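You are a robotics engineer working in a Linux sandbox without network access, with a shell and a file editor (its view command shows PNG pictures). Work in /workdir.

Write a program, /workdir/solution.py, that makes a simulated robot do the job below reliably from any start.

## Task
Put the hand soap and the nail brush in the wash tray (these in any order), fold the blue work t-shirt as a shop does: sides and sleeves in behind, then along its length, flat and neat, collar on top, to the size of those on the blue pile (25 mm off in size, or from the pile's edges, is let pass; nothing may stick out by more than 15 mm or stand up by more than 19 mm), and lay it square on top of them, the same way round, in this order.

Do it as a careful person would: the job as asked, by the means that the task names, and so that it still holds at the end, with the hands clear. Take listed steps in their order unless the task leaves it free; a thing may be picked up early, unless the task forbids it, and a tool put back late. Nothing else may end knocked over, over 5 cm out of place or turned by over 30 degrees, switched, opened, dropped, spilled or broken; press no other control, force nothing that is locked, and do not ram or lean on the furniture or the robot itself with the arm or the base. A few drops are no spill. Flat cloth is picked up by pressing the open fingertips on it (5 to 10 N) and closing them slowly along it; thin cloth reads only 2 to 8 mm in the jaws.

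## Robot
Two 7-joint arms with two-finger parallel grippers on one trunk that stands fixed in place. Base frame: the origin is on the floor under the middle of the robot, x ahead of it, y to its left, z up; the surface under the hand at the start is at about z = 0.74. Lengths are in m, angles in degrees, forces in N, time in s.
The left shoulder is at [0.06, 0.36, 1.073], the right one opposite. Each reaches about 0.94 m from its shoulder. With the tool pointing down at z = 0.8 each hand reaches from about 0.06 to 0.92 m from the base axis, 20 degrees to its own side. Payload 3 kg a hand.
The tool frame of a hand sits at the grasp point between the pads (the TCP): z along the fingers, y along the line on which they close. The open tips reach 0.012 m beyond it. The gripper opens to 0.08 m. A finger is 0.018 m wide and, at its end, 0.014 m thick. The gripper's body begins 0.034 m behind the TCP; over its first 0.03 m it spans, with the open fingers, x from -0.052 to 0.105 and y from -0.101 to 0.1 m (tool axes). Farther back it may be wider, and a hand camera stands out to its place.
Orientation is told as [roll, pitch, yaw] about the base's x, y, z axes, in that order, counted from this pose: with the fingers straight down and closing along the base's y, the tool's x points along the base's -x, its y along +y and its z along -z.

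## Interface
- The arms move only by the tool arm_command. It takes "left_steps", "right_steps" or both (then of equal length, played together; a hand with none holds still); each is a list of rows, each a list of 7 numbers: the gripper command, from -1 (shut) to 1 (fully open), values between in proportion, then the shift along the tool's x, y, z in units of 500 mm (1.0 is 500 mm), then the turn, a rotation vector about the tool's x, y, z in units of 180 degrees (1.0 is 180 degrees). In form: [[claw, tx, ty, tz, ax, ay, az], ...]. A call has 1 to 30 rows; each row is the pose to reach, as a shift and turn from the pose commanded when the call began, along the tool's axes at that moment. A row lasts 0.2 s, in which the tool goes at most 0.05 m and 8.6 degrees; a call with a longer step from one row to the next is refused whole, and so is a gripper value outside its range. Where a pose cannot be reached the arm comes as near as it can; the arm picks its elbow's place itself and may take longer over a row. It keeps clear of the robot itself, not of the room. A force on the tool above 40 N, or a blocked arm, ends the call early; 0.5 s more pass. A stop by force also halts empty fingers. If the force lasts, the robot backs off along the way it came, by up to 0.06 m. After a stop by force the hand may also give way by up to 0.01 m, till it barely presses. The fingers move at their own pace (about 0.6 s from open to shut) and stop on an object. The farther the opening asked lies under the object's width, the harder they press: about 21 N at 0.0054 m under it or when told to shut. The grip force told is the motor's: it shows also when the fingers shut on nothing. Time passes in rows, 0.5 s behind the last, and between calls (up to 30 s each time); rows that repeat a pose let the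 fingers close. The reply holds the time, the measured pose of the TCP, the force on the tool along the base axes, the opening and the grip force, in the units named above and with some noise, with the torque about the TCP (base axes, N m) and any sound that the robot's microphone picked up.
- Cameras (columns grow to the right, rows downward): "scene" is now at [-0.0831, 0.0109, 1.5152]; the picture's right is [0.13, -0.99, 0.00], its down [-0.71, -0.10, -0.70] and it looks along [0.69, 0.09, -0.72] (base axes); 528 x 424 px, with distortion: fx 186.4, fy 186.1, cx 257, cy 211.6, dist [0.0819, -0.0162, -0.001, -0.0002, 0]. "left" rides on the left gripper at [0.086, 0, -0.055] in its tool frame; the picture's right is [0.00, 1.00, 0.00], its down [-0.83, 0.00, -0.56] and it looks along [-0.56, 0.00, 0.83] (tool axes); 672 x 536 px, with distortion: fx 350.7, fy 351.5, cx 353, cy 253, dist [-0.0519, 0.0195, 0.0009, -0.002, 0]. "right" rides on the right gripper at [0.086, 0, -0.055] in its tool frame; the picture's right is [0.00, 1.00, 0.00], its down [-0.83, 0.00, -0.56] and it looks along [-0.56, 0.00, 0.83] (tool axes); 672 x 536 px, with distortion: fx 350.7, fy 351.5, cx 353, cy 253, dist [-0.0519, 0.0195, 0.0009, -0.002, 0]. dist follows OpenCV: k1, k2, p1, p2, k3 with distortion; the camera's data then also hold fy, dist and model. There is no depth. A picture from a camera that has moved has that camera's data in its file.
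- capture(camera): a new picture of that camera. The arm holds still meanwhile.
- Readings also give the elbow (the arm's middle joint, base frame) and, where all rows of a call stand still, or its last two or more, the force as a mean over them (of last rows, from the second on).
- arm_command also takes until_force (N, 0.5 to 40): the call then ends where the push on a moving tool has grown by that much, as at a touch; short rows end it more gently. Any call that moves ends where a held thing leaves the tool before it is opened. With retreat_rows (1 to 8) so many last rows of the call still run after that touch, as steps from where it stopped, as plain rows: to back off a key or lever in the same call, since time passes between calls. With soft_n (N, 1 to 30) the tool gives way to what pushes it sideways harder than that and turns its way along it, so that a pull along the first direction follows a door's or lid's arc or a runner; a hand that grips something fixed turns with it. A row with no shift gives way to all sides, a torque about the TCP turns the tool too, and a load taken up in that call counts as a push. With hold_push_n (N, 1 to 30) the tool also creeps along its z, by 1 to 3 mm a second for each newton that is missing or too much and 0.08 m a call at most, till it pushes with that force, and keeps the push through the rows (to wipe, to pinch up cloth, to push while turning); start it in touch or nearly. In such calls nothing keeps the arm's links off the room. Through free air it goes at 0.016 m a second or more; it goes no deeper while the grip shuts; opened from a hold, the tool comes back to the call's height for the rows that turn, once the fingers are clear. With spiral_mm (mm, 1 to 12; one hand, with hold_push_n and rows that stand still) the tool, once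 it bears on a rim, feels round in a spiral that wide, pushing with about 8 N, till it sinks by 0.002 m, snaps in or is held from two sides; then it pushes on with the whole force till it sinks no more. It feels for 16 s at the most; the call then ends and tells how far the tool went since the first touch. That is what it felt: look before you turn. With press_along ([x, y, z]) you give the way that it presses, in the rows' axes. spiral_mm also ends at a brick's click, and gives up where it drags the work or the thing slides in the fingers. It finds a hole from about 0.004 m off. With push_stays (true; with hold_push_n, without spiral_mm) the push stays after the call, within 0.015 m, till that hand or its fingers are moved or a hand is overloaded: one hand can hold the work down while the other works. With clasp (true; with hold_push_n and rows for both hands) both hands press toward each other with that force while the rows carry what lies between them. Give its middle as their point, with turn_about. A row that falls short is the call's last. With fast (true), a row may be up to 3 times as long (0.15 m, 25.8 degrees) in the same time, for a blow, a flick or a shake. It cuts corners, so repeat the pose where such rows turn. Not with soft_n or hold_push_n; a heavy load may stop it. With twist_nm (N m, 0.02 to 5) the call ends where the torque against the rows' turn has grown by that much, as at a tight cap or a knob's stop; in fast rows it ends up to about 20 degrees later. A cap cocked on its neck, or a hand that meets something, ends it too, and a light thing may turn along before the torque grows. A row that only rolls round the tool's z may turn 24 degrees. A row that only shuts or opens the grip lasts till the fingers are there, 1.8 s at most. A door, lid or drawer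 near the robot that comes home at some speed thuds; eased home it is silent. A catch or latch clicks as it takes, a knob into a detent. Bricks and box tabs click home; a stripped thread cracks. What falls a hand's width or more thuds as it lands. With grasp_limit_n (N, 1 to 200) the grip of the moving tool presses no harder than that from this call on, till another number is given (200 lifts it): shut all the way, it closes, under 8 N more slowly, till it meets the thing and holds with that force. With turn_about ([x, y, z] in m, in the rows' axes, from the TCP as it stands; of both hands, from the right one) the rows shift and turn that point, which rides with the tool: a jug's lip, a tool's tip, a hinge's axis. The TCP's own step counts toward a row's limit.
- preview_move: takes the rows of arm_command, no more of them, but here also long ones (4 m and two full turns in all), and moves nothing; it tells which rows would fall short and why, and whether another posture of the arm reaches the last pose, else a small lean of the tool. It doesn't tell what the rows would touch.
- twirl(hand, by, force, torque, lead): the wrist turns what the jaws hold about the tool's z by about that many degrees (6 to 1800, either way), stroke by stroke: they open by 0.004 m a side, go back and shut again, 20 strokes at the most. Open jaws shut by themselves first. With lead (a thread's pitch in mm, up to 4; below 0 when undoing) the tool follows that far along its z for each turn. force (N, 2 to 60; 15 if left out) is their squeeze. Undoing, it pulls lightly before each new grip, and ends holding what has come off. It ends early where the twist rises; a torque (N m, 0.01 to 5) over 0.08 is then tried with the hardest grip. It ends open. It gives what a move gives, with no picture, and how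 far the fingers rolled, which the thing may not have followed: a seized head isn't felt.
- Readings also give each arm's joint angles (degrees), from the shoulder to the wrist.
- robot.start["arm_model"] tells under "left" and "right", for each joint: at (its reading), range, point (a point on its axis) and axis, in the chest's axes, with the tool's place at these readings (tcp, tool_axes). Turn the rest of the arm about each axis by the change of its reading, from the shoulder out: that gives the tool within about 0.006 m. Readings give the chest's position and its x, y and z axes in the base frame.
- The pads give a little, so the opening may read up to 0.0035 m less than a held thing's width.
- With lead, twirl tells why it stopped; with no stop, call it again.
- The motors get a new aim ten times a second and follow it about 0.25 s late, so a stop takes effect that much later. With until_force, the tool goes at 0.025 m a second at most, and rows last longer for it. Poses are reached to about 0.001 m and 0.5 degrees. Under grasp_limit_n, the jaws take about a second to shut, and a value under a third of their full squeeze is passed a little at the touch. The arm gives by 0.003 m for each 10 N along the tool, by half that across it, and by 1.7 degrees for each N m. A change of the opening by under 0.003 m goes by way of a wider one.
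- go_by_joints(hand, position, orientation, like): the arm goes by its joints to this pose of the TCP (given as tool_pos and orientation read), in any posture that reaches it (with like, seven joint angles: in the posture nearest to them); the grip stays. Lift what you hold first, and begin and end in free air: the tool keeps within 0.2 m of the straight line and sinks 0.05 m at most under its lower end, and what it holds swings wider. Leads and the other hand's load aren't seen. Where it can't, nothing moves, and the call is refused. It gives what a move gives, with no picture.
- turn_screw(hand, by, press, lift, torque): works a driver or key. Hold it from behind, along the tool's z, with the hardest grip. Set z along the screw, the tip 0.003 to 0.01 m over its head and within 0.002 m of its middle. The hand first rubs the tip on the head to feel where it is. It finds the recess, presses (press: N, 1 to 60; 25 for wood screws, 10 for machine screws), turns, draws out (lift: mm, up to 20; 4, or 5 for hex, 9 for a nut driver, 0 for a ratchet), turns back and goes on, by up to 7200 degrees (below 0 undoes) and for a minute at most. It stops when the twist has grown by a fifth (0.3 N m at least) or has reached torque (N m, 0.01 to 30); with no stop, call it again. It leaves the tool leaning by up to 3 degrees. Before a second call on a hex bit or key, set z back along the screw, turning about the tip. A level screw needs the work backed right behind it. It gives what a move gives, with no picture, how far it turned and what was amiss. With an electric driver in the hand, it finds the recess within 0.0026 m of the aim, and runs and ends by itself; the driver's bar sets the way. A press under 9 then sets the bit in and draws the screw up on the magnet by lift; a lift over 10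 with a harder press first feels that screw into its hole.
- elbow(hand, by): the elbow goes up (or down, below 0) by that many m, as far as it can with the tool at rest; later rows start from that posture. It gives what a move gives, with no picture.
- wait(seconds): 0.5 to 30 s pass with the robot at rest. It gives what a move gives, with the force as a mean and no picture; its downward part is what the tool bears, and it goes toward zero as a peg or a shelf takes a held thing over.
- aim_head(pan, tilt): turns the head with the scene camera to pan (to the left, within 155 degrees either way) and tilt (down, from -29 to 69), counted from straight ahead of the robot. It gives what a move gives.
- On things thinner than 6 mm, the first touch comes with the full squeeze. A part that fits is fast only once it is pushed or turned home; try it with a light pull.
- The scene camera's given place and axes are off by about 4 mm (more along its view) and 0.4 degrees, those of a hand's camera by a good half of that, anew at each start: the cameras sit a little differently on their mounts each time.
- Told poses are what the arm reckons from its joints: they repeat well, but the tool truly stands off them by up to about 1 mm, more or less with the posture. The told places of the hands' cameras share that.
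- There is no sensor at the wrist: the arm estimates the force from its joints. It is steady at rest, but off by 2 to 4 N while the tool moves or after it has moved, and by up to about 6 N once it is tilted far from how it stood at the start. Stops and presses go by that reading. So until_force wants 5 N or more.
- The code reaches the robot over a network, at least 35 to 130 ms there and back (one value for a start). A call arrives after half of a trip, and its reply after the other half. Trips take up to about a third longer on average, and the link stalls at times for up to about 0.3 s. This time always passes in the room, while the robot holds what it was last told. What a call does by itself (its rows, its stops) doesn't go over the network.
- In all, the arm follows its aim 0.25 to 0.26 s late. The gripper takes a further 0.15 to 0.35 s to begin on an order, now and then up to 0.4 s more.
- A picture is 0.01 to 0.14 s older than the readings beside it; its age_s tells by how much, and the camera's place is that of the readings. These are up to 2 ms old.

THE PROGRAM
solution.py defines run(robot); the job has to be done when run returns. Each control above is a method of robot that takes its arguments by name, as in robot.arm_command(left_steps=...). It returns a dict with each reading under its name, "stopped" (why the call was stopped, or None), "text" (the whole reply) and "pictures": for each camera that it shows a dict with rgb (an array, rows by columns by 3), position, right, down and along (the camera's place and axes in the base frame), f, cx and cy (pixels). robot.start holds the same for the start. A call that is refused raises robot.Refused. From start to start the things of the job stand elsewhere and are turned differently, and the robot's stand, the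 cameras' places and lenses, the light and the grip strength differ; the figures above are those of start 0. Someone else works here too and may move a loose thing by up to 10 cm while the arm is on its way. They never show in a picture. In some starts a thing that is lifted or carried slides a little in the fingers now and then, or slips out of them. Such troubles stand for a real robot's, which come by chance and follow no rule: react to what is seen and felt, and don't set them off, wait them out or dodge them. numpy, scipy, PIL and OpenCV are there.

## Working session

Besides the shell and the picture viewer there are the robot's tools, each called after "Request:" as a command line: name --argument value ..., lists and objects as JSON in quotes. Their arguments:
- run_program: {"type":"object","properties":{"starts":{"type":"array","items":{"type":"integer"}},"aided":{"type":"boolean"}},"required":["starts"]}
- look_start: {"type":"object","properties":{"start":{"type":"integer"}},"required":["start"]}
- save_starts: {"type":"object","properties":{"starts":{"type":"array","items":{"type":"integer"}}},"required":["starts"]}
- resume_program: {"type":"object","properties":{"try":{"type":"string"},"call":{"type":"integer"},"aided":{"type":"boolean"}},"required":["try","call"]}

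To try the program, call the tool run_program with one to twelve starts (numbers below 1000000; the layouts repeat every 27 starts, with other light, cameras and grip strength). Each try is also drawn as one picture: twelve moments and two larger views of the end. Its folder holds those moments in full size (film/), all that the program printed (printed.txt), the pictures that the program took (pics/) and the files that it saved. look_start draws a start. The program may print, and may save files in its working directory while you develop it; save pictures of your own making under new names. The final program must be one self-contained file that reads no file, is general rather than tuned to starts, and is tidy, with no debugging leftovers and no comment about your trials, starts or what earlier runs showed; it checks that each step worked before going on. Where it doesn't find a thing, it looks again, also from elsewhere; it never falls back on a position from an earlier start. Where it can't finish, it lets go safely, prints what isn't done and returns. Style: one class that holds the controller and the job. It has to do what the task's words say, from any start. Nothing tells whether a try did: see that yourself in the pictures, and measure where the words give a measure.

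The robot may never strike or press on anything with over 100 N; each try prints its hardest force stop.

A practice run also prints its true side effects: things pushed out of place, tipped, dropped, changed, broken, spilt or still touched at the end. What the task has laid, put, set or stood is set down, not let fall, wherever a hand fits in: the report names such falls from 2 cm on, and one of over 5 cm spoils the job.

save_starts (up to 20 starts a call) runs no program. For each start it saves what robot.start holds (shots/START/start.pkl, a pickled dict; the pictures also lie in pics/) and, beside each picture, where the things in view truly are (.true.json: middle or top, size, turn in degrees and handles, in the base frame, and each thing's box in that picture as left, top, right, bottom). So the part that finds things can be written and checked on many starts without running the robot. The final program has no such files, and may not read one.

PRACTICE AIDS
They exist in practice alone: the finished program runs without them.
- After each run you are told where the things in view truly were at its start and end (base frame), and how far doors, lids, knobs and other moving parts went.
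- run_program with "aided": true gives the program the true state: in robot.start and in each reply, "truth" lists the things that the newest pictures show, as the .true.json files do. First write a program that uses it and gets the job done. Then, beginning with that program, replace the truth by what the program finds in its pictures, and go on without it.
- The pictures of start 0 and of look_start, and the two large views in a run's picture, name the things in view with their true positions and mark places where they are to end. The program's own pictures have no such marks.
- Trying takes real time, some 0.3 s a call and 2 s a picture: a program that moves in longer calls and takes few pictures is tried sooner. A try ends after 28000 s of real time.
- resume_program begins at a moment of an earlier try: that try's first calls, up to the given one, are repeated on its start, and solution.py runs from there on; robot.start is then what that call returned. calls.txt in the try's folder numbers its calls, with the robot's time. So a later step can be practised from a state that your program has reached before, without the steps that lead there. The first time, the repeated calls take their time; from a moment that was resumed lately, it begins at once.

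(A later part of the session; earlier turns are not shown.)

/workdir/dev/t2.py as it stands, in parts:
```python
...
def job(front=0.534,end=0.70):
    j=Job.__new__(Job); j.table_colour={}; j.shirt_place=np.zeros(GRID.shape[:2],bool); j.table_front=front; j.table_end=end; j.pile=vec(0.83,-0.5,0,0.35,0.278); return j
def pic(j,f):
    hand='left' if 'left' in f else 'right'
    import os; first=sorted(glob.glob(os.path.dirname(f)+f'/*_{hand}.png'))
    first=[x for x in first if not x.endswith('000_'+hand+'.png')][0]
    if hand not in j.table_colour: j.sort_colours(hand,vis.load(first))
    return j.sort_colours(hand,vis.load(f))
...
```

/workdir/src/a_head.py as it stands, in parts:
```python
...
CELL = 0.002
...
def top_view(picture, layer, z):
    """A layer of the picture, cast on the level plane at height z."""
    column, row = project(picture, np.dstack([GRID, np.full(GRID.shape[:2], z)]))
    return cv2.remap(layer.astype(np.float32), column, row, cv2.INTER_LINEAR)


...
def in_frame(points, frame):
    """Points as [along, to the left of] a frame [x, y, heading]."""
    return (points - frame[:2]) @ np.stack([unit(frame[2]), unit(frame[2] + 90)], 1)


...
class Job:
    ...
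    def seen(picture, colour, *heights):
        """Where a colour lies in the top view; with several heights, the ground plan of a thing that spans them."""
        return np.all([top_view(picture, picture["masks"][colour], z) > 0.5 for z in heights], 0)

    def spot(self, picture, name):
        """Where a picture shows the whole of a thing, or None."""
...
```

Request:
run_program --starts '[1999,2000,2002,2003,2005,2006,2008,2009,2011,2012,2014,2015]' --aided false

```text
start 1999: the program ran to its end; ended at 62 s after 37 calls; force stops 0; side effects: nail brush was let fall 2 cm into its place; picture: runs/042_start1999/film.png
truly, at the start (base frame, m): hand soap middle [0.606, -0.103, 0.752], turned -61.0 degrees; wash tray top [0.695, 0.33, 0.744], turned -90.0 degrees; nail brush middle [0.589, -0.272, 0.753], turned -77.0 degrees; blue work t-shirt middle [0.768, -0.025, 0.764], its own corners (two of the hem, then the upper outer ends) [[0.737, 0.15, 0.75], [0.764, 0.064, 0.741], [0.823, 0.102, 0.741], [0.798, 0.021, 0.784]], the middle of its top edge [0.762, 0.011, 0.776], 22% lying open; wash tray middle [0.695, 0.33, 0.751], turned -90.0 degrees; folded blue t-shirt middle [0.821, -0.41, 0.769], turned -90.0 degrees
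truly, at the end (base frame, m): hand soap middle [0.721, 0.328, 0.756], turned -90.0 degrees; wash tray top [0.695, 0.33, 0.744], turned -90.0 degrees; nail brush middle [0.56, -0.225, 0.756], turned -81.0 degrees; blue work t-shirt middle [0.768, -0.025, 0.764], its own corners (two of the hem, then the upper outer ends) [[0.737, 0.15, 0.75], [0.764, 0.064, 0.741], [0.823, 0.102, 0.741], [0.798, 0.021, 0.784]], the middle of its top edge [0.762, 0.011, 0.776], 22% lying open
Not done: the tray is not filled and the shirt is not folded (the nail brush is not to be seen).

start 2000: the program ran to its end; ended at 447 s after 205 calls; force stops 2, the hardest at 40 N; side effects: none; picture: runs/042_start2000/film.png
truly, at the start (base frame, m): hand soap middle [0.591, -0.099, 0.752], turned -73.0 degrees; wash tray top [0.695, 0.33, 0.744], turned -90.0 degrees; nail brush middle [0.585, -0.294, 0.753], turned -99.0 degrees; blue work t-shirt middle [0.768, -0.025, 0.764], its own corners (two of the hem, then the upper outer ends) [[0.737, 0.15, 0.75], [0.764, 0.064, 0.741], [0.823, 0.102, 0.741], [0.798, 0.021, 0.784]], the middle of its top edge [0.762, 0.011, 0.776], 22% lying open; wash tray middle [0.695, 0.33, 0.751], turned -90.0 degrees
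truly, at the end (base frame, m): hand soap middle [0.725, 0.326, 0.756], turned -90.0 degrees; wash tray top [0.696, 0.326, 0.744], turned -90.0 degrees; nail brush middle [0.662, 0.324, 0.757], turned -90.0 degrees; blue work t-shirt middle [0.808, -0.479, 0.791], its own corners (two of the hem, then the upper outer ends) [[0.982, -0.429, 0.791], [0.953, -0.546, 0.789], [0.892, -0.511, 0.788], [0.865, -0.545, 0.799]], the middle of its top edge [0.98, -0.483, 0.781], 27% lying open
The shirt lies on the pile: its edges are within 12 mm of the pile's, it sticks out by 5 mm and stands up by 11 mm.

start 2002: the program ran to its end; ended at 459 s after 216 calls; force stops 2, the hardest at 40 N; side effects: none; picture: runs/042_start2002/film.png
truly, at the start (base frame, m): hand soap middle [0.667, -0.247, 0.752], turned -103.0 degrees; wash tray top [0.695, 0.33, 0.744], turned -90.0 degrees; nail brush middle [0.585, -0.322, 0.753], turned -85.0 degrees; blue work t-shirt middle [0.768, -0.025, 0.764], its own corners (two of the hem, then the upper outer ends) [[0.737, 0.15, 0.75], [0.764, 0.064, 0.741], [0.823, 0.102, 0.741], [0.798, 0.021, 0.784]], the middle of its top edge [0.762, 0.011, 0.776], 22% lying open; wash tray middle [0.695, 0.33, 0.751], turned -90.0 degrees; folded blue t-shirt middle [0.8, -0.54, 0.769], turned -94.0 degrees; folded blue t-shirt middle [0.804, -0.554, 0.749], turned -97.0 degrees
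truly, at the end (base frame, m): hand soap middle [0.725, 0.327, 0.756], turned -90.0 degrees; wash tray top [0.694, 0.328, 0.744], turned -90.0 degrees; nail brush middle [0.657, 0.328, 0.757], turned -90.0 degrees; blue work t-shirt middle [0.772, -0.534, 0.792], its own corners (two of the hem, then the upper outer ends) [[0.937, -0.462, 0.781], [0.909, -0.581, 0.792], [0.847, -0.526, 0.785], [0.849, -0.595, 0.802]], the middle of its top edge [0.949, -0.535, 0.781], 26% lying open
The shirt lies on the pile: its edges are within 10 mm of the pile's, it sticks out by 6 mm and stands up by 8 mm.

start 2003: the program ran to its end; ended at 462 s after 213 calls; force stops 1, the hardest at 40 N; side effects: none; picture: runs/042_start2003/film.png
truly, at the start (base frame, m): hand soap middle [0.675, -0.236, 0.752], turned -81.0 degrees; wash tray top [0.695, 0.33, 0.744], turned -90.0 degrees; nail brush middle [0.591, -0.268, 0.753], turned -115.0 degrees; blue work t-shirt middle [0.768, -0.025, 0.764], its own corners (two of the hem, then the upper outer ends) [[0.737, 0.151, 0.75], [0.764, 0.064, 0.741], [0.823, 0.102, 0.741], [0.798, 0.022, 0.784]], the middle of its top edge [0.762, 0.011, 0.776], 22% lying open; wash tray middle [0.695, 0.33, 0.751], turned -90.0 degrees
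truly, at the end (base frame, m): hand soap middle [0.729, 0.329, 0.756], turned -90.0 degrees; wash tray top [0.697, 0.327, 0.744], turned -90.0 degrees; nail brush middle [0.66, 0.328, 0.757], turned -90.0 degrees; blue work t-shirt middle [0.788, -0.522, 0.791], its own corners (two of the hem, then the upper outer ends) [[0.957, -0.485, 0.781], [0.929, -0.639, 0.791], [0.858, -0.594, 0.787], [0.854, -0.581, 0.797]], the middle of its top edge [0.963, -0.543, 0.781], 27% lying open
The shirt lies on the pile: its edges are within 9 mm of the pile's, it sticks out by 8 mm and stands up by 10 mm.

start 2005: the program ran to its end; ended at 419 s after 183 calls; force stops 0; side effects: shop pile was pushed out of place; picture: runs/042_start2005/film.png
truly, at the start (base frame, m): hand soap middle [0.593, -0.199, 0.752], turned -76.0 degrees; wash tray top [0.695, 0.33, 0.744], turned -90.0 degrees; nail brush middle [0.585, -0.336, 0.753], turned -104.0 degrees; blue work t-shirt middle [0.768, -0.025, 0.764], its own corners (two of the hem, then the upper outer ends) [[0.737, 0.151, 0.75], [0.764, 0.064, 0.741], [0.823, 0.102, 0.741], [0.798, 0.022, 0.784]], the middle of its top edge [0.762, 0.011, 0.776], 22% lying open; wash tray middle [0.695, 0.33, 0.751], turned -90.0 degrees; folded blue t-shirt middle [0.831, -0.421, 0.769], turned -96.0 degrees; folded blue t-shirt middle [0.835, -0.435, 0.749], turned -98.0 degrees
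truly, at the end (base frame, m): hand soap middle [0.727, 0.328, 0.756], turned -90.0 degrees; wash tray top [0.695, 0.326, 0.744], turned -90.0 degrees; nail brush middle [0.66, 0.326, 0.757], turned -90.0 degrees; blue work t-shirt middle [0.866, -0.429, 0.79], its own corners (two of the hem, then the upper outer ends) [[0.993, -0.347, 0.788], [1.042, -0.448, 0.784], [0.934, -0.421, 0.785], [0.956, -0.45, 0.799]], the middle of its top edge [1.036, -0.394, 0.781], 27% lying open
The shirt lies on the pile: its edges are within 9 mm of the pile's, it sticks out by 11 mm and stands up by 9 mm.

start 2006: the program ran to its end; ended at 390 s after 184 calls; force stops 0; side effects: none; picture: runs/042_start2006/film.png
truly, at the start (base frame, m): hand soap middle [0.609, -0.075, 0.752], turned -69.0 degrees; wash tray top [0.695, 0.33, 0.744], turned -90.0 degrees; nail brush middle [0.633, -0.225, 0.753], turned -119.0 degrees; blue work t-shirt middle [0.768, -0.025, 0.764], its own corners (two of the hem, then the upper outer ends) [[0.737, 0.15, 0.75], [0.764, 0.064, 0.741], [0.823, 0.102, 0.741], [0.798, 0.021, 0.784]], the middle of its top edge [0.762, 0.011, 0.776], 22% lying open; wash tray middle [0.695, 0.33, 0.751], turned -90.0 degrees
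truly, at the end (base frame, m): hand soap middle [0.72, 0.326, 0.756], turned -90.0 degrees; wash tray top [0.696, 0.33, 0.744], turned -90.0 degrees; nail brush middle [0.658, 0.329, 0.757], turned -90.0 degrees; blue work t-shirt middle [0.754, -0.526, 0.79], its own corners (two of the hem, then the upper outer ends) [[0.883, -0.451, 0.789], [0.929, -0.584, 0.783], [0.832, -0.543, 0.784], [0.854, -0.537, 0.795]], the middle of its top edge [0.925, -0.48, 0.781], 29% lying open
The shirt lies on the pile: its edges are within 9 mm of the pile's, it sticks out by 14 mm and stands up by 9 mm.

start 2008: the program ran to its end; ended at 488 s after 231 calls; force stops 0; side effects: none; picture: runs/042_start2008/film.png
truly, at the start (base frame, m): hand soap middle [0.626, -0.198, 0.752], turned -69.0 degrees; wash tray top [0.695, 0.33, 0.744], turned -90.0 degrees; nail brush middle [0.6, -0.3, 0.753], turned -94.0 degrees; blue work t-shirt middle [0.768, -0.025, 0.764], its own corners (two of the hem, then the upper outer ends) [[0.737, 0.15, 0.75], [0.764, 0.064, 0.741], [0.823, 0.102, 0.741], [0.798, 0.021, 0.784]], the middle of its top edge [0.762, 0.011, 0.776], 22% lying open; wash tray middle [0.695, 0.33, 0.751], turned -90.0 degrees
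truly, at the end (base frame, m): hand soap middle [0.726, 0.336, 0.756], turned -90.0 degrees; wash tray top [0.696, 0.33, 0.744], turned -90.0 degrees; nail brush middle [0.656, 0.341, 0.757], turned -91.0 degrees; blue work t-shirt middle [0.772, -0.513, 0.79], its own corners (two of the hem, then the upper outer ends) [[0.934, -0.42, 0.781], [0.925, -0.55, 0.788], [0.846, -0.512, 0.784], [0.852, -0.512, 0.798]], the middle of its top edge [0.939, -0.483, 0.781], 28% lying open
The shirt lies on the pile: its edges are within 9 mm of the pile's, it sticks out by 6 mm and stands up by 10 mm.

start 2009: the program ran to its end; ended at 413 s after 185 calls; force stops 1, the hardest at 40 N; side effects: none; picture: runs/042_start2009/film.png
truly, at the start (base frame, m): hand soap middle [0.588, -0.08, 0.752], turned -93.0 degrees; wash tray top [0.695, 0.33, 0.744], turned -90.0 degrees; nail brush middle [0.592, -0.254, 0.753], turned -89.0 degrees; blue work t-shirt middle [0.768, -0.025, 0.764], its own corners (two of the hem, then the upper outer ends) [[0.737, 0.15, 0.75], [0.764, 0.064, 0.741], [0.823, 0.102, 0.741], [0.798, 0.021, 0.784]], the middle of its top edge [0.762, 0.011, 0.776], 22% lying open; wash tray middle [0.695, 0.33, 0.751], turned -90.0 degrees
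truly, at the end (base frame, m): hand soap middle [0.723, 0.324, 0.756], turned -93.0 degrees; wash tray top [0.696, 0.328, 0.744], turned -90.0 degrees; nail brush middle [0.662, 0.329, 0.757], turned -90.0 degrees; blue work t-shirt middle [0.831, -0.42, 0.791], its own corners (two of the hem, then the upper outer ends) [[0.982, -0.395, 0.789], [0.977, -0.529, 0.79], [0.902, -0.431, 0.79], [0.906, -0.474, 0.796]], the middle of its top edge [1.006, -0.413, 0.781], 27% lying open
The shirt lies on the pile: its edges are within 8 mm of the pile's, it sticks out by 8 mm and stands up by 9 mm.

start 2011: the program ran to its end; ended at 404 s after 188 calls; force stops 1, the hardest at 40 N; side effects: none; picture: runs/042_start2011/film.png
truly, at the start (base frame, m): hand soap middle [0.607, -0.181, 0.752], turned -85.0 degrees; wash tray top [0.695, 0.33, 0.744], turned -90.0 degrees; nail brush middle [0.67, -0.236, 0.753], turned -92.0 degrees; blue work t-shirt middle [0.768, -0.025, 0.764], its own corners (two of the hem, then the upper outer ends) [[0.737, 0.151, 0.75], [0.764, 0.064, 0.741], [0.823, 0.102, 0.741], [0.798, 0.022, 0.784]], the middle of its top edge [0.762, 0.011, 0.776], 22% lying open; wash tray middle [0.695, 0.33, 0.751], turned -90.0 degrees; folded blue t-shirt middle [0.869, -0.472, 0.769], turned -93.0 degrees; folded blue t-shirt middle [0.874, -0.484, 0.749], turned -95.0 degrees
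truly, at the end (base frame, m): hand soap middle [0.725, 0.328, 0.756], turned -90.0 degrees; wash tray top [0.697, 0.328, 0.744], turned -90.0 degrees; nail brush middle [0.659, 0.329, 0.757], turned -90.0 degrees; blue work t-shirt middle [0.843, -0.458, 0.791], its own corners (two of the hem, then the upper outer ends) [[1.004, -0.419, 0.784], [0.974, -0.526, 0.784], [0.905, -0.482, 0.791], [0.925, -0.506, 0.804]], the middle of its top edge [1.022, -0.456, 0.781], 27% lying open
The shirt lies on the pile: its edges are within 9 mm of the pile's, it sticks out by 12 mm and stands up by 10 mm.

start 2012: the program ran to its end; ended at 403 s after 183 calls; force stops 1, the hardest at 40 N; side effects: none; picture: runs/042_start2012/film.png
truly, at the start (base frame, m): hand soap middle [0.614, -0.141, 0.752], turned -93.0 degrees; wash tray top [0.695, 0.33, 0.744], turned -90.0 degrees; nail brush middle [0.663, -0.243, 0.753], turned -73.0 degrees; blue work t-shirt middle [0.768, -0.025, 0.764], its own corners (two of the hem, then the upper outer ends) [[0.737, 0.151, 0.75], [0.764, 0.064, 0.741], [0.823, 0.102, 0.741], [0.798, 0.022, 0.784]], the middle of its top edge [0.762, 0.011, 0.776], 22% lying open; wash tray middle [0.695, 0.33, 0.751], turned -90.0 degrees
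truly, at the end (base frame, m): hand soap middle [0.723, 0.327, 0.756], turned -89.0 degrees; wash tray top [0.697, 0.329, 0.744], turned -90.0 degrees; nail brush middle [0.659, 0.329, 0.757], turned -90.0 degrees; blue work t-shirt middle [0.869, -0.487, 0.791], its own corners (two of the hem, then the upper outer ends) [[0.996, -0.417, 0.785], [1.032, -0.536, 0.788], [0.945, -0.445, 0.785], [0.953, -0.508, 0.79]], the middle of its top edge [1.044, -0.468, 0.781], 27% lying open
The shirt lies on the pile: its edges are within 9 mm of the pile's, it sticks out by 12 mm and stands up by 8 mm.

start 2014: the program ran to its end; ended at 418 s after 195 calls; force stops 0; side effects: none; picture: runs/042_start2014/film.png
truly, at the start (base frame, m): hand soap middle [0.689, -0.287, 0.752], turned -58.0 degrees; wash tray top [0.695, 0.33, 0.744], turned -90.0 degrees; nail brush middle [0.609, -0.25, 0.753], turned -99.0 degrees; blue work t-shirt middle [0.768, -0.025, 0.764], its own corners (two of the hem, then the upper outer ends) [[0.737, 0.15, 0.75], [0.764, 0.064, 0.741], [0.823, 0.102, 0.741], [0.798, 0.021, 0.784]], the middle of its top edge [0.762, 0.011, 0.776], 22% lying open; wash tray middle [0.695, 0.33, 0.751], turned -90.0 degrees
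truly, at the end (base frame, m): hand soap middle [0.728, 0.33, 0.756], turned -89.0 degrees; wash tray top [0.695, 0.329, 0.744], turned -90.0 degrees; nail brush middle [0.659, 0.329, 0.757], turned -90.0 degrees; blue work t-shirt middle [0.804, -0.499, 0.791], its own corners (two of the hem, then the upper outer ends) [[0.96, -0.445, 0.784], [0.945, -0.563, 0.788], [0.883, -0.47, 0.784], [0.895, -0.546, 0.801]], the middle of its top edge [0.979, -0.53, 0.781], 27% lying open
The shirt lies on the pile: its edges are within 11 mm of the pile's, it sticks out by 13 mm and stands up by 9 mm.

start 2015: the program ran to its end; ended at 387 s after 180 calls; force stops 2, the hardest at 40 N; side effects: none; picture: runs/042_start2015/film.png
truly, at the start (base frame, m): hand soap middle [0.587, -0.104, 0.752], turned -91.0 degrees; wash tray top [0.695, 0.33, 0.744], turned -90.0 degrees; nail brush middle [0.609, -0.202, 0.753], turned -60.0 degrees; blue work t-shirt middle [0.768, -0.025, 0.764], its own corners (two of the hem, then the upper outer ends) [[0.737, 0.15, 0.75], [0.764, 0.064, 0.741], [0.823, 0.102, 0.741], [0.798, 0.021, 0.784]], the middle of its top edge [0.762, 0.011, 0.776], 22% lying open; wash tray middle [0.695, 0.33, 0.751], turned -90.0 degrees
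truly, at the end (base frame, m): hand soap middle [0.723, 0.329, 0.756], turned -90.0 degrees; wash tray top [0.696, 0.329, 0.744], turned -90.0 degrees; nail brush middle [0.66, 0.33, 0.757], turned -89.0 degrees; blue work t-shirt middle [0.842, -0.494, 0.79], its own corners (two of the hem, then the upper outer ends) [[0.976, -0.375, 0.784], [1.004, -0.485, 0.787], [0.923, -0.469, 0.784], [0.922, -0.532, 0.794]], the middle of its top edge [0.995, -0.418, 0.781], 27% lying open
The shirt lies on the pile: its edges are within 11 mm of the pile's, it sticks out by 10 mm and stands up by 8 mm.
```

```bash
cd /workdir; ls runs/042_start1999 runs/042_start1999/pics | tr '\n' ' '; cut -c1-170 runs/042_start1999/calls.txt; cat > dev/sheet.py <<'EOF'
import cv2,numpy as np,sys
out,n,scale,*fs=sys.argv[1:]; n=int(n); scale=float(scale); ims=[]
for f in fs:
    im=cv2.imread(f); im=cv2.resize(im,(int(672*scale),int(536*scale)),interpolation=cv2.INTER_AREA); cv2.putText(im,f.replace('runs/','').replace('/pics',''),(4,14),0,0.45,(0,0,255),1,cv2.LINE_AA); ims.append(im)
while len(ims)%n: ims.append(ims[0]*0)
cv2.imwrite(out,np.vstack([np.hstack(ims[i:i+n]) for i in range(0,len(ims),n)]))
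EOF
python dev/sheet.py tmp/a.png 4 0.72 $(ls runs/042_start1999/pics/*.png | tail -n +4 | head -16)
```

```text
runs/042_start1999: calls.txt film film.png pics printed.txt solution.py  runs/042_start1999/pics: 000_left.json 000_left.png 000_right.json 000_right.png 000_scene.json 000_scene.png 002_left.json 002_left.png 003_right.json 003_right.png 006_left.json 006_left.png 016_left.json 016_left.png 019_right.json 019_right.png 020_left.json 020_left.png 022_right.json 022_right.png 030_right.json 030_right.png 033_left.json 033_left.png 034_right.json 034_right.png 036_left.json 036_left.png 037_right.json 037_right.png 041_left.json 041_left.png 042_right.json 042_right.png 1 2.2 s arm_command
2 2.2 s capture
3 2.3 s capture
4 6.5 s arm_command
5 6.6 s capture
6 8.0 s arm_command
7 9.8 s arm_command
8 11.9 s arm_command
9 16.8 s arm_command
10 18.6 s arm_command
11 20.3 s arm_command
12 22.7 s arm_command
13 22.7 s capture
14 26.5 s arm_command
15 26.5 s capture
16 26.6 s capture
17 30.7 s arm_command
18 30.7 s capture
19 32.2 s arm_command
20 33.9 s arm_command
21 36.1 s arm_command
22 38.4 s arm_command
23 40.6 s arm_command
24 40.6 s capture
25 44.3 s arm_command
26 44.3 s capture
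27 44.4 s capture
28 47.1 s arm_command
29 47.2 s capture
30 47.2 s capture
31 51.0 s arm_command
32 52.8 s go_by_joints
33 52.8 s capture
34 52.9 s capture
35 55.8 s arm_command
36 59.9 s arm_command
37 62.1 s arm_command
```

View /workdir/tmp/a.png

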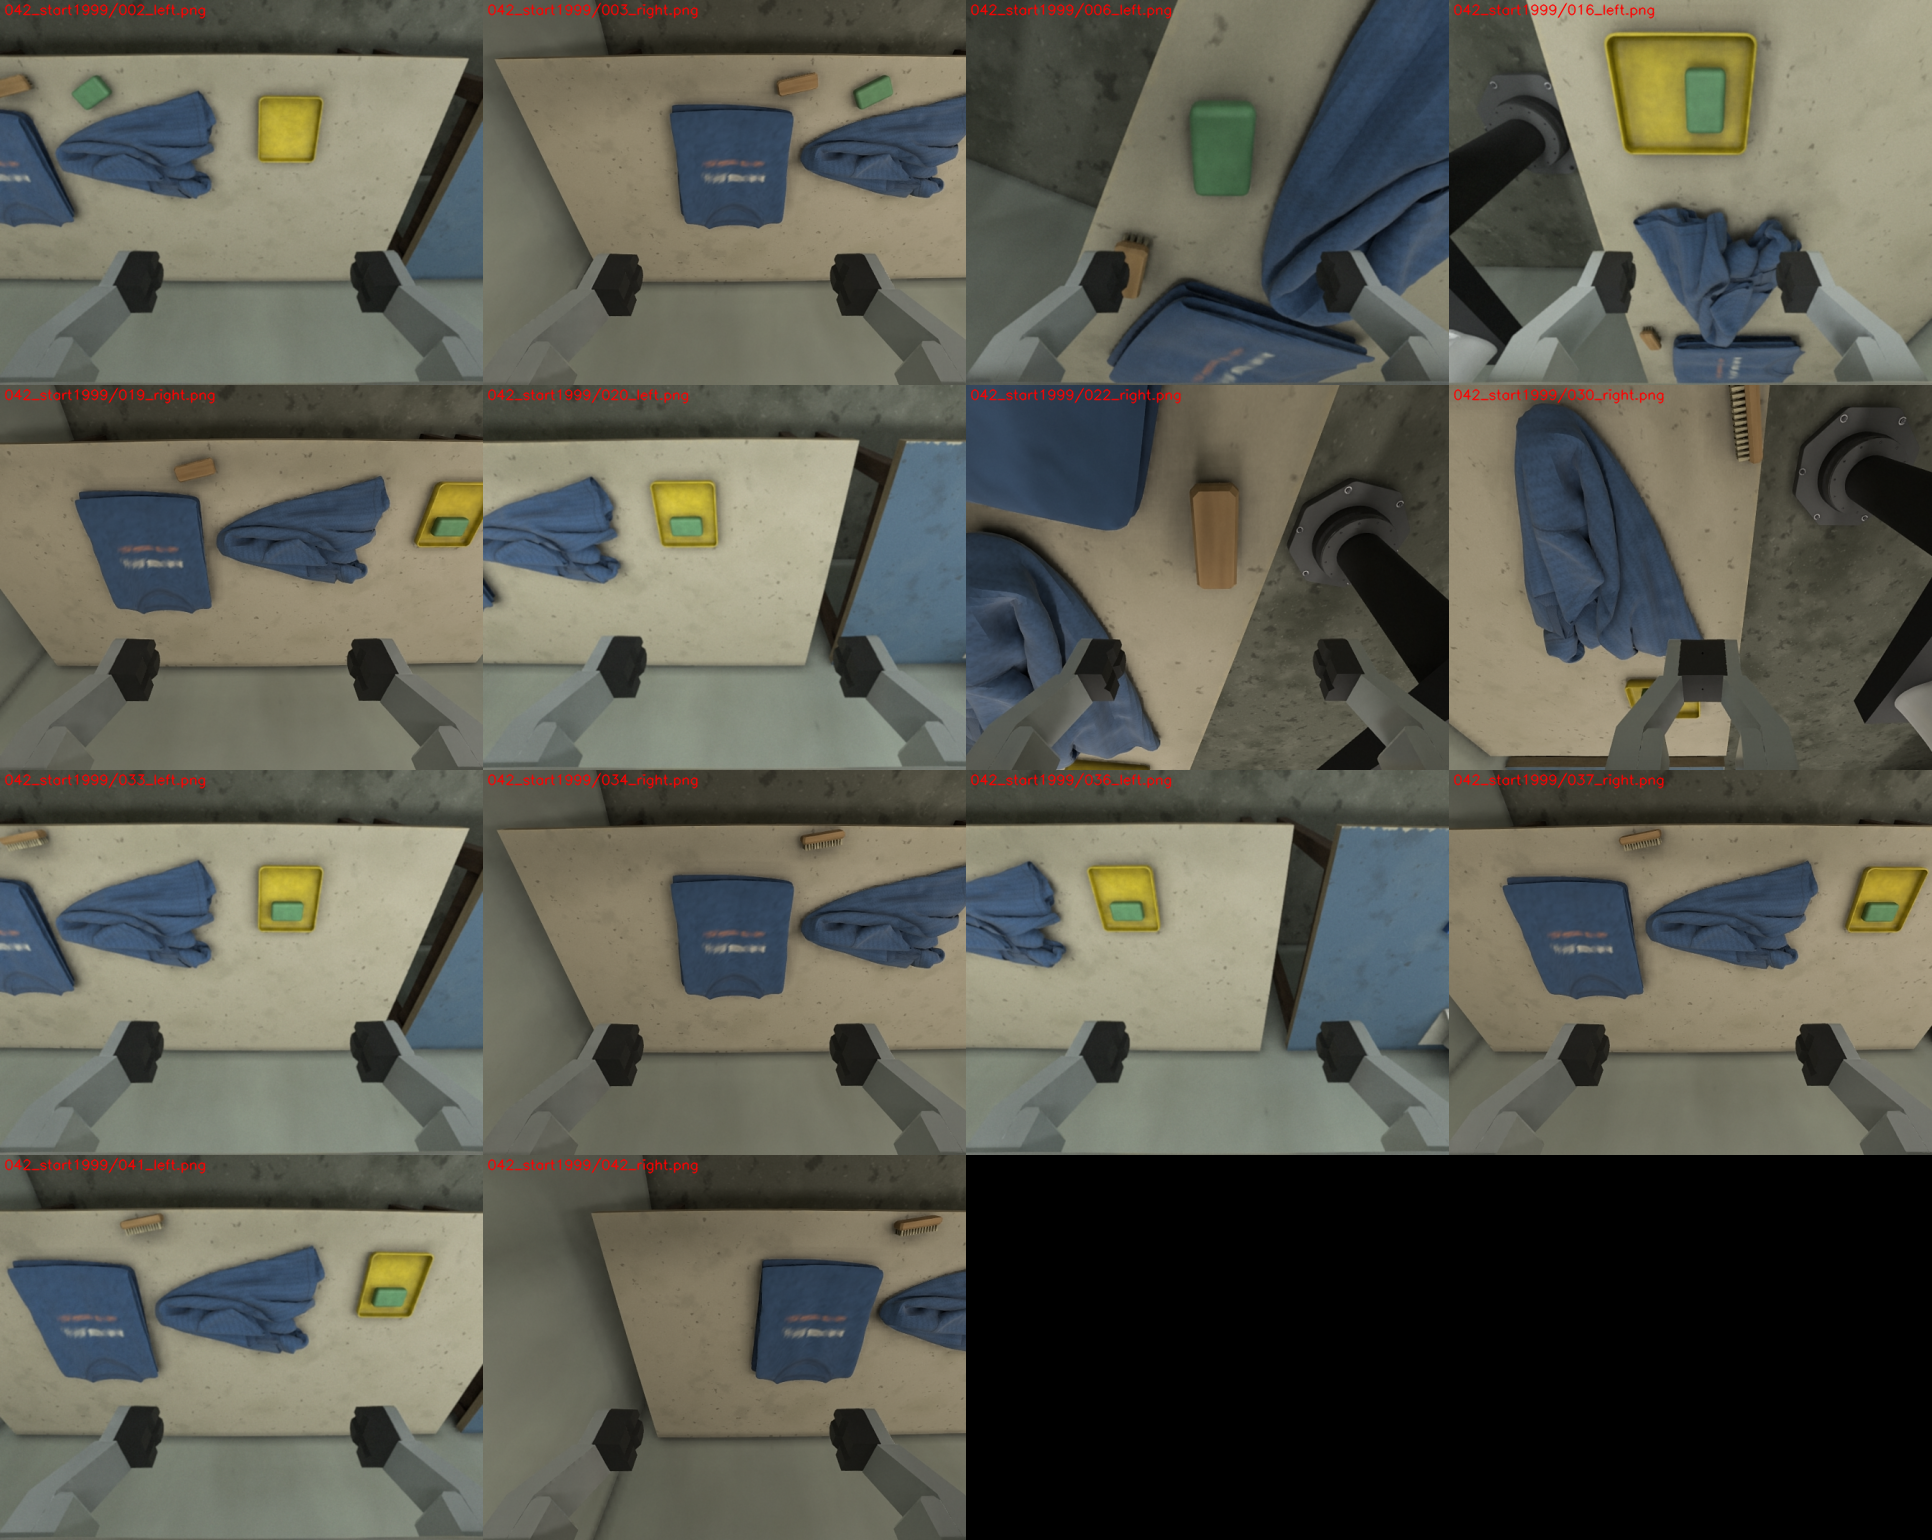

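```bash
cd /workdir; cat > tmp/x.py <<'EOF'
import sys,time; sys.path.insert(0,'dev')
from t2 import *
rows=[]
for f in '030_right 033_left 034_right 037_right 041_left 042_right'.split():
    j=job(); p=pic(j,f'runs/042_start1999/pics/{f}.png'); col=[]
    i0,j0=int((0.5-0.3)/CELL),int((-0.3+0.95)/CELL); sl=(slice(i0,i0+60),slice(j0,j0+75))
    rgb=np.dstack([top_view(p,p['rgb'][...,c],0.77) for c in (2,1,0)])[sl].astype(np.uint8)
    col.append(rgb)
    for hs in ((0.758,0.765),(0.768,0.771)):
        m=j.seen(p,'wood',*hs)[sl]; im=rgb.copy(); im[m]=(0,0,255); col.append(im)
    im=cv2.resize(np.vstack(col),None,fx=4,fy=4,interpolation=cv2.INTER_NEAREST)
    for k in range(3): cv2.circle(im,(int((-0.225+0.3)/CELL*4+2),int((0.56-0.5)/CELL*4+2+240*k)),3,(0,255,0),-1)
    rows.append(im)
cv2.imwrite('tmp/a.png',np.hstack(rows))
EOF
python tmp/x.py; ls runs/042_start2005/pics/*.png | tr '\n' ' ' | sed 's#runs/042_start2005/pics/##g'; python dev/sheet.py tmp/b.png 4 0.72 runs/042_start2005/pics/003_right.png $(ls runs/042_start2005/pics/*_right.png | tail -n 15); tail -42 runs/042_start2005/calls.txt | tr '\n' ';'
```

```text
000_left.png 000_right.png 000_scene.png 002_left.png 003_right.png 006_left.png 017_left.png 019_right.png 020_left.png 023_right.png 033_right.png 036_left.png 046_left.png 054_left.png 058_left.png 067_left.png 082_left.png 104_left.png 106_right.png 114_right.png 121_right.png 155_right.png 158_right.png 160_right.png 175_right.png 177_right.png 179_right.png 192_right.png 194_right.png 196_right.png 205_right.png 212_right.png 218_left.png 219_left.png 142 328.8 s arm_command;143 329.0 s capture;144 330.4 s arm_command;145 330.6 s capture;146 334.2 s arm_command;147 336.5 s arm_command;148 337.9 s arm_command;149 340.6 s arm_command;150 342.8 s arm_command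;151 344.2 s arm_command;152 346.7 s arm_command;153 348.9 s arm_command;154 350.4 s arm_command;155 353.5 s arm_command;156 353.6 s capture;157 355.1 s arm_command;158 355.2 s capture;159 356.7 s arm_command;160 356.8 s capture;161 361.1 s arm_command;162 363.0 s arm_command;163 369.6 s arm_command;164 370.5 s arm_command;165 372.1 s arm_command;166 375.4 s arm_command;167 379.7 s go_by_joints;168 379.8 s capture;169 384.6 s arm_command;170 386.5 s arm_command;171 391.1 s arm_command;172 392.8 s arm_command;173 396.6 s arm_command;174 396.7 s capture;175 400.5 s arm_command;176 402.4 s arm_command;177 407.2 s arm_command;178 408.8 s arm_command;179 411.3 s arm_command;180 411.4 s capture;181 411.7 s capture;182 414.4 s arm_command;183 418.8 s go_by_joints;
```

View /workdir/tmp/a.png

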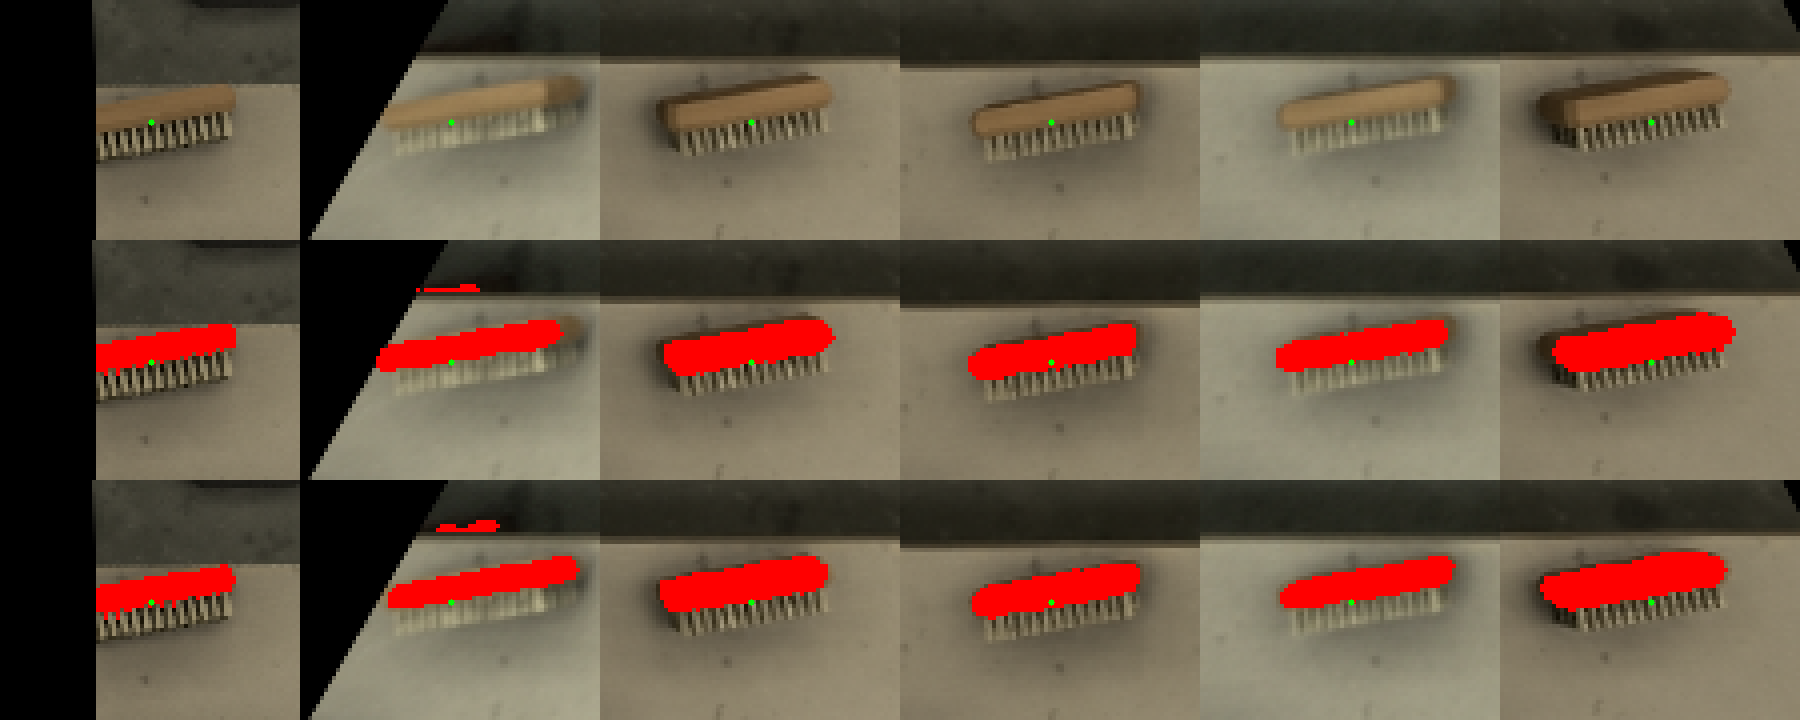

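View /workdir/tmp/b.png

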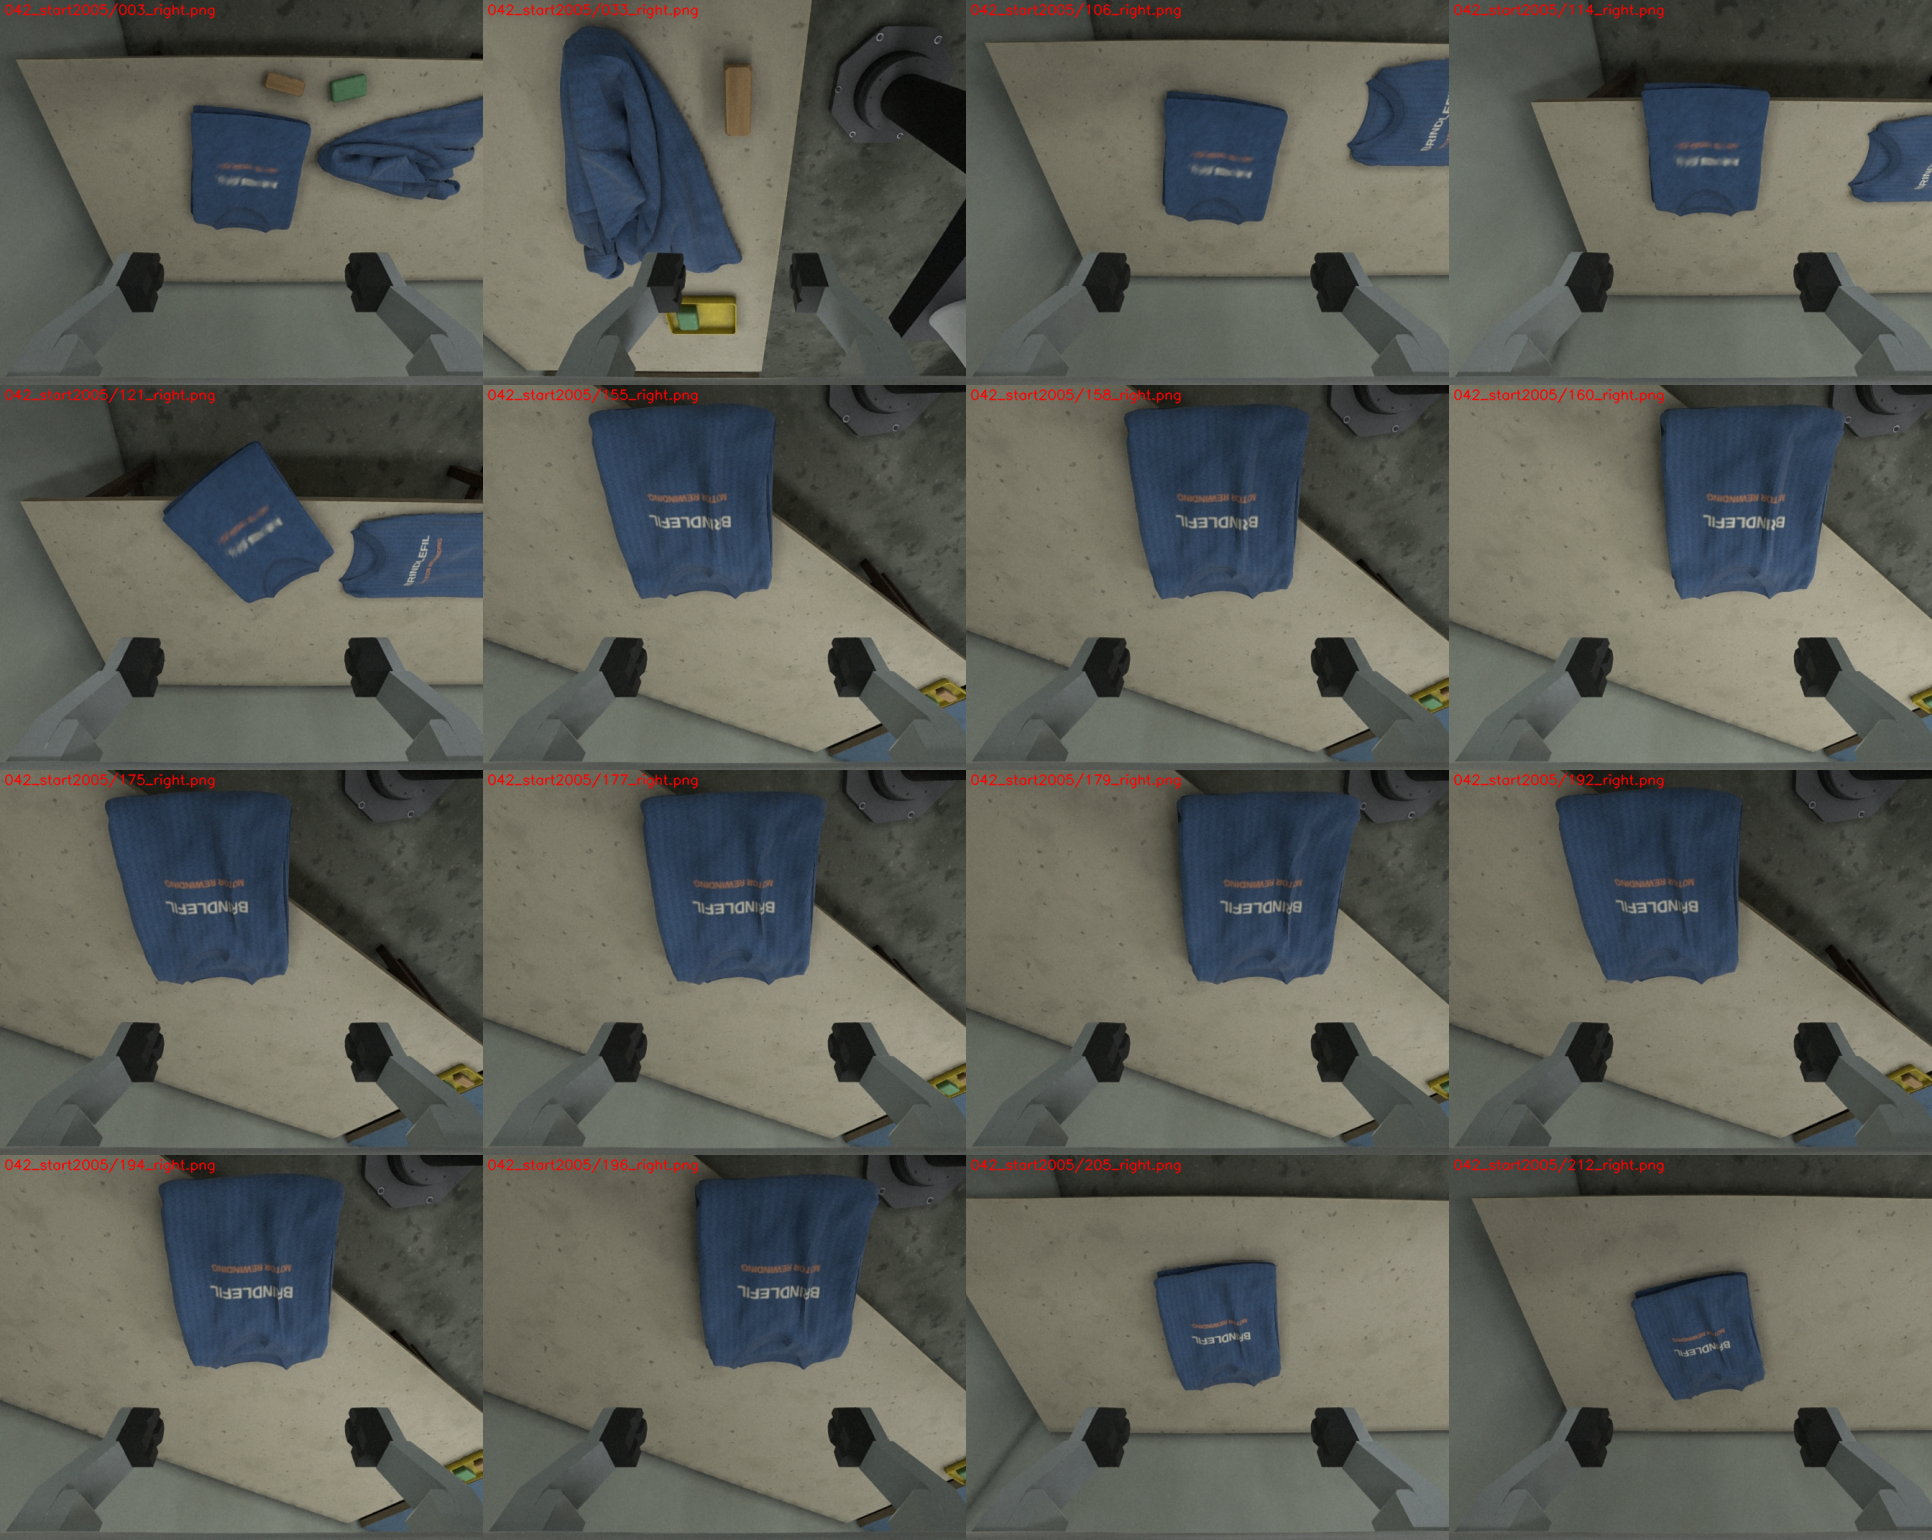

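```bash
cd /workdir; cat > dev/ret.py <<'EOF'
import sys,time,os; sys.path.insert(0,'/workdir/dev')
from t2 import *
for d in sys.argv[1:]:
    fs=[f for f in sorted(glob.glob(d+'/pics/*_right.png')) if not os.path.basename(f).startswith('000_')]
    j=job(); ps=[pic(j,f) for f in fs]
    high=[p['position'][2]>1.28 for p in ps]
    home=j.spot(ps[0],'pile')
    last=[i for i,p in enumerate(ps) if 1.15<p['position'][2]<1.22 and abs(p['right'][0])>0.3]
    if not last: continue
    work=j.spot(ps[max(i for i in range(last[0]) if high[i])],'pile')
    out=[]
    for p in ps[last[-1]+1:]:
        b=j.spot(p,'pile with the shirt')
        if b is not None: out.append(np.round([*1000*in_frame(b[:2],home),b[2]-home[2]]).astype(int))
    print(d[5:],'home',home[:3].round(3),'work',None if work is None else work[:3].round(3),*out)
EOF
python dev/ret.py runs/042_* runs/039_*
```

```text
042_start2000 home [ 0.817 -0.467 -7.677] work [ 0.612 -0.353 36.714] [-207   54   37] [-175   -8   23] [-6 28  3] [ -4 -14   2]
042_start2002 home [ 0.781 -0.539 -4.725] work [ 0.619 -0.341 36.988] [-177  166   37] [-132    5   -3] [-63   2   0] [-9  5  2]
042_start2003 home [  0.787  -0.516 -11.469] work [ 0.612 -0.345 35.15 ] [-209  126   46] [-135   -2   16] [-3 24  4] [-1 -2  4]
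042_start2005 home [ 0.818 -0.42  -6.797] work [ 0.618 -0.346 36.284] [ -3 160  14] [53 -1 20]
042_start2006 home [ 0.759 -0.526 10.834] work [ 0.618 -0.335 35.371] [-64   5   0] [-4  5  2]
042_start2008 home [ 0.783 -0.516  4.655] work [ 0.626 -0.331 35.3  ] [-98   1  -1] [-10   5   2]
042_start2009 home [ 0.835 -0.42  -5.256] work [ 0.619 -0.343 36.862] [-71 153  19] [-35  -1   8] [-7  3  4]
042_start2011 home [ 0.847 -0.473 -3.753] work [ 0.623 -0.336 35.67 ] [-237  117   39] [-187    0   12] [-7 19  4]
042_start2012 home [  0.828  -0.481 -16.222] work [ 0.611 -0.35  36.836] [-225   36   43] [ -4 126   8] [37  6 28]
042_start2014 home [ 0.809 -0.511 -6.97 ] work [ 0.611 -0.352 36.032] [-176    3    3] [-5  9  3]
042_start2015 home [ 0.855 -0.496 18.409] work [ 0.619 -0.334 34.725] [-186  231   16] [-151    6    0] [-95   8   3] [-12  11   4]
039_start104 home [  0.801  -0.554 -11.537] work [ 0.617 -0.362 38.17 ] [-148   -5    7] [-78  11   6] [-21  19   5] [-1 22  2] [ 1 -9  3]
039_start105 home [ 0.818 -0.544  9.084] work [ 0.617 -0.337 35.523] [-178  243   29] [-117    8    1] [-8 10  3]
039_start106 home [ 0.833 -0.42  13.555] work [ 0.619 -0.334 35.411] [-171    1   -2] [-7 -5  1]
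039_start107 home [ 0.785 -0.545 18.323] work [ 0.619 -0.338 34.372] [-97 256  15] [-63   9   0] [-1 11  2]
039_start111 home [  0.8    -0.536 -12.656] work [ 0.613 -0.348 36.492] [-232  138   49] [-147    3   14] [-6 23  3] [-5  2  3]
039_start114 home [ 0.83  -0.462 -4.016] work [ 0.624 -0.339 36.393] [-182   10   11] [-10  31   3] [-10   8   3]
039_start117 home [ 0.815 -0.532  7.186] work [ 0.615 -0.338 35.012] [-130    7   -1] [-10   5   2]
039_start120 home [  0.838  -0.526 -14.57 ] work [ 0.62 -0.35 36.98] [-262  111   51] [-185    0   21] [ 0 37  4] [ 3 -2  8]
039_start123 home [  0.777  -0.534 -13.409] work [ 0.614 -0.354 37.771] [-214  135   53] [-132   11   17] [-7 37  4] [-4  7  4]
039_start126 home [  0.805  -0.535 -18.336] work [ 0.612 -0.356 37.977] [-248  103   59] [-156    3   31] [-8 62  9] [ 6  8 12]
039_start127 home [ 0.773 -0.532 -3.142] work [ 0.613 -0.344 35.601] [-185  182   41] [-129    9   -4] [-7  8  1]
```

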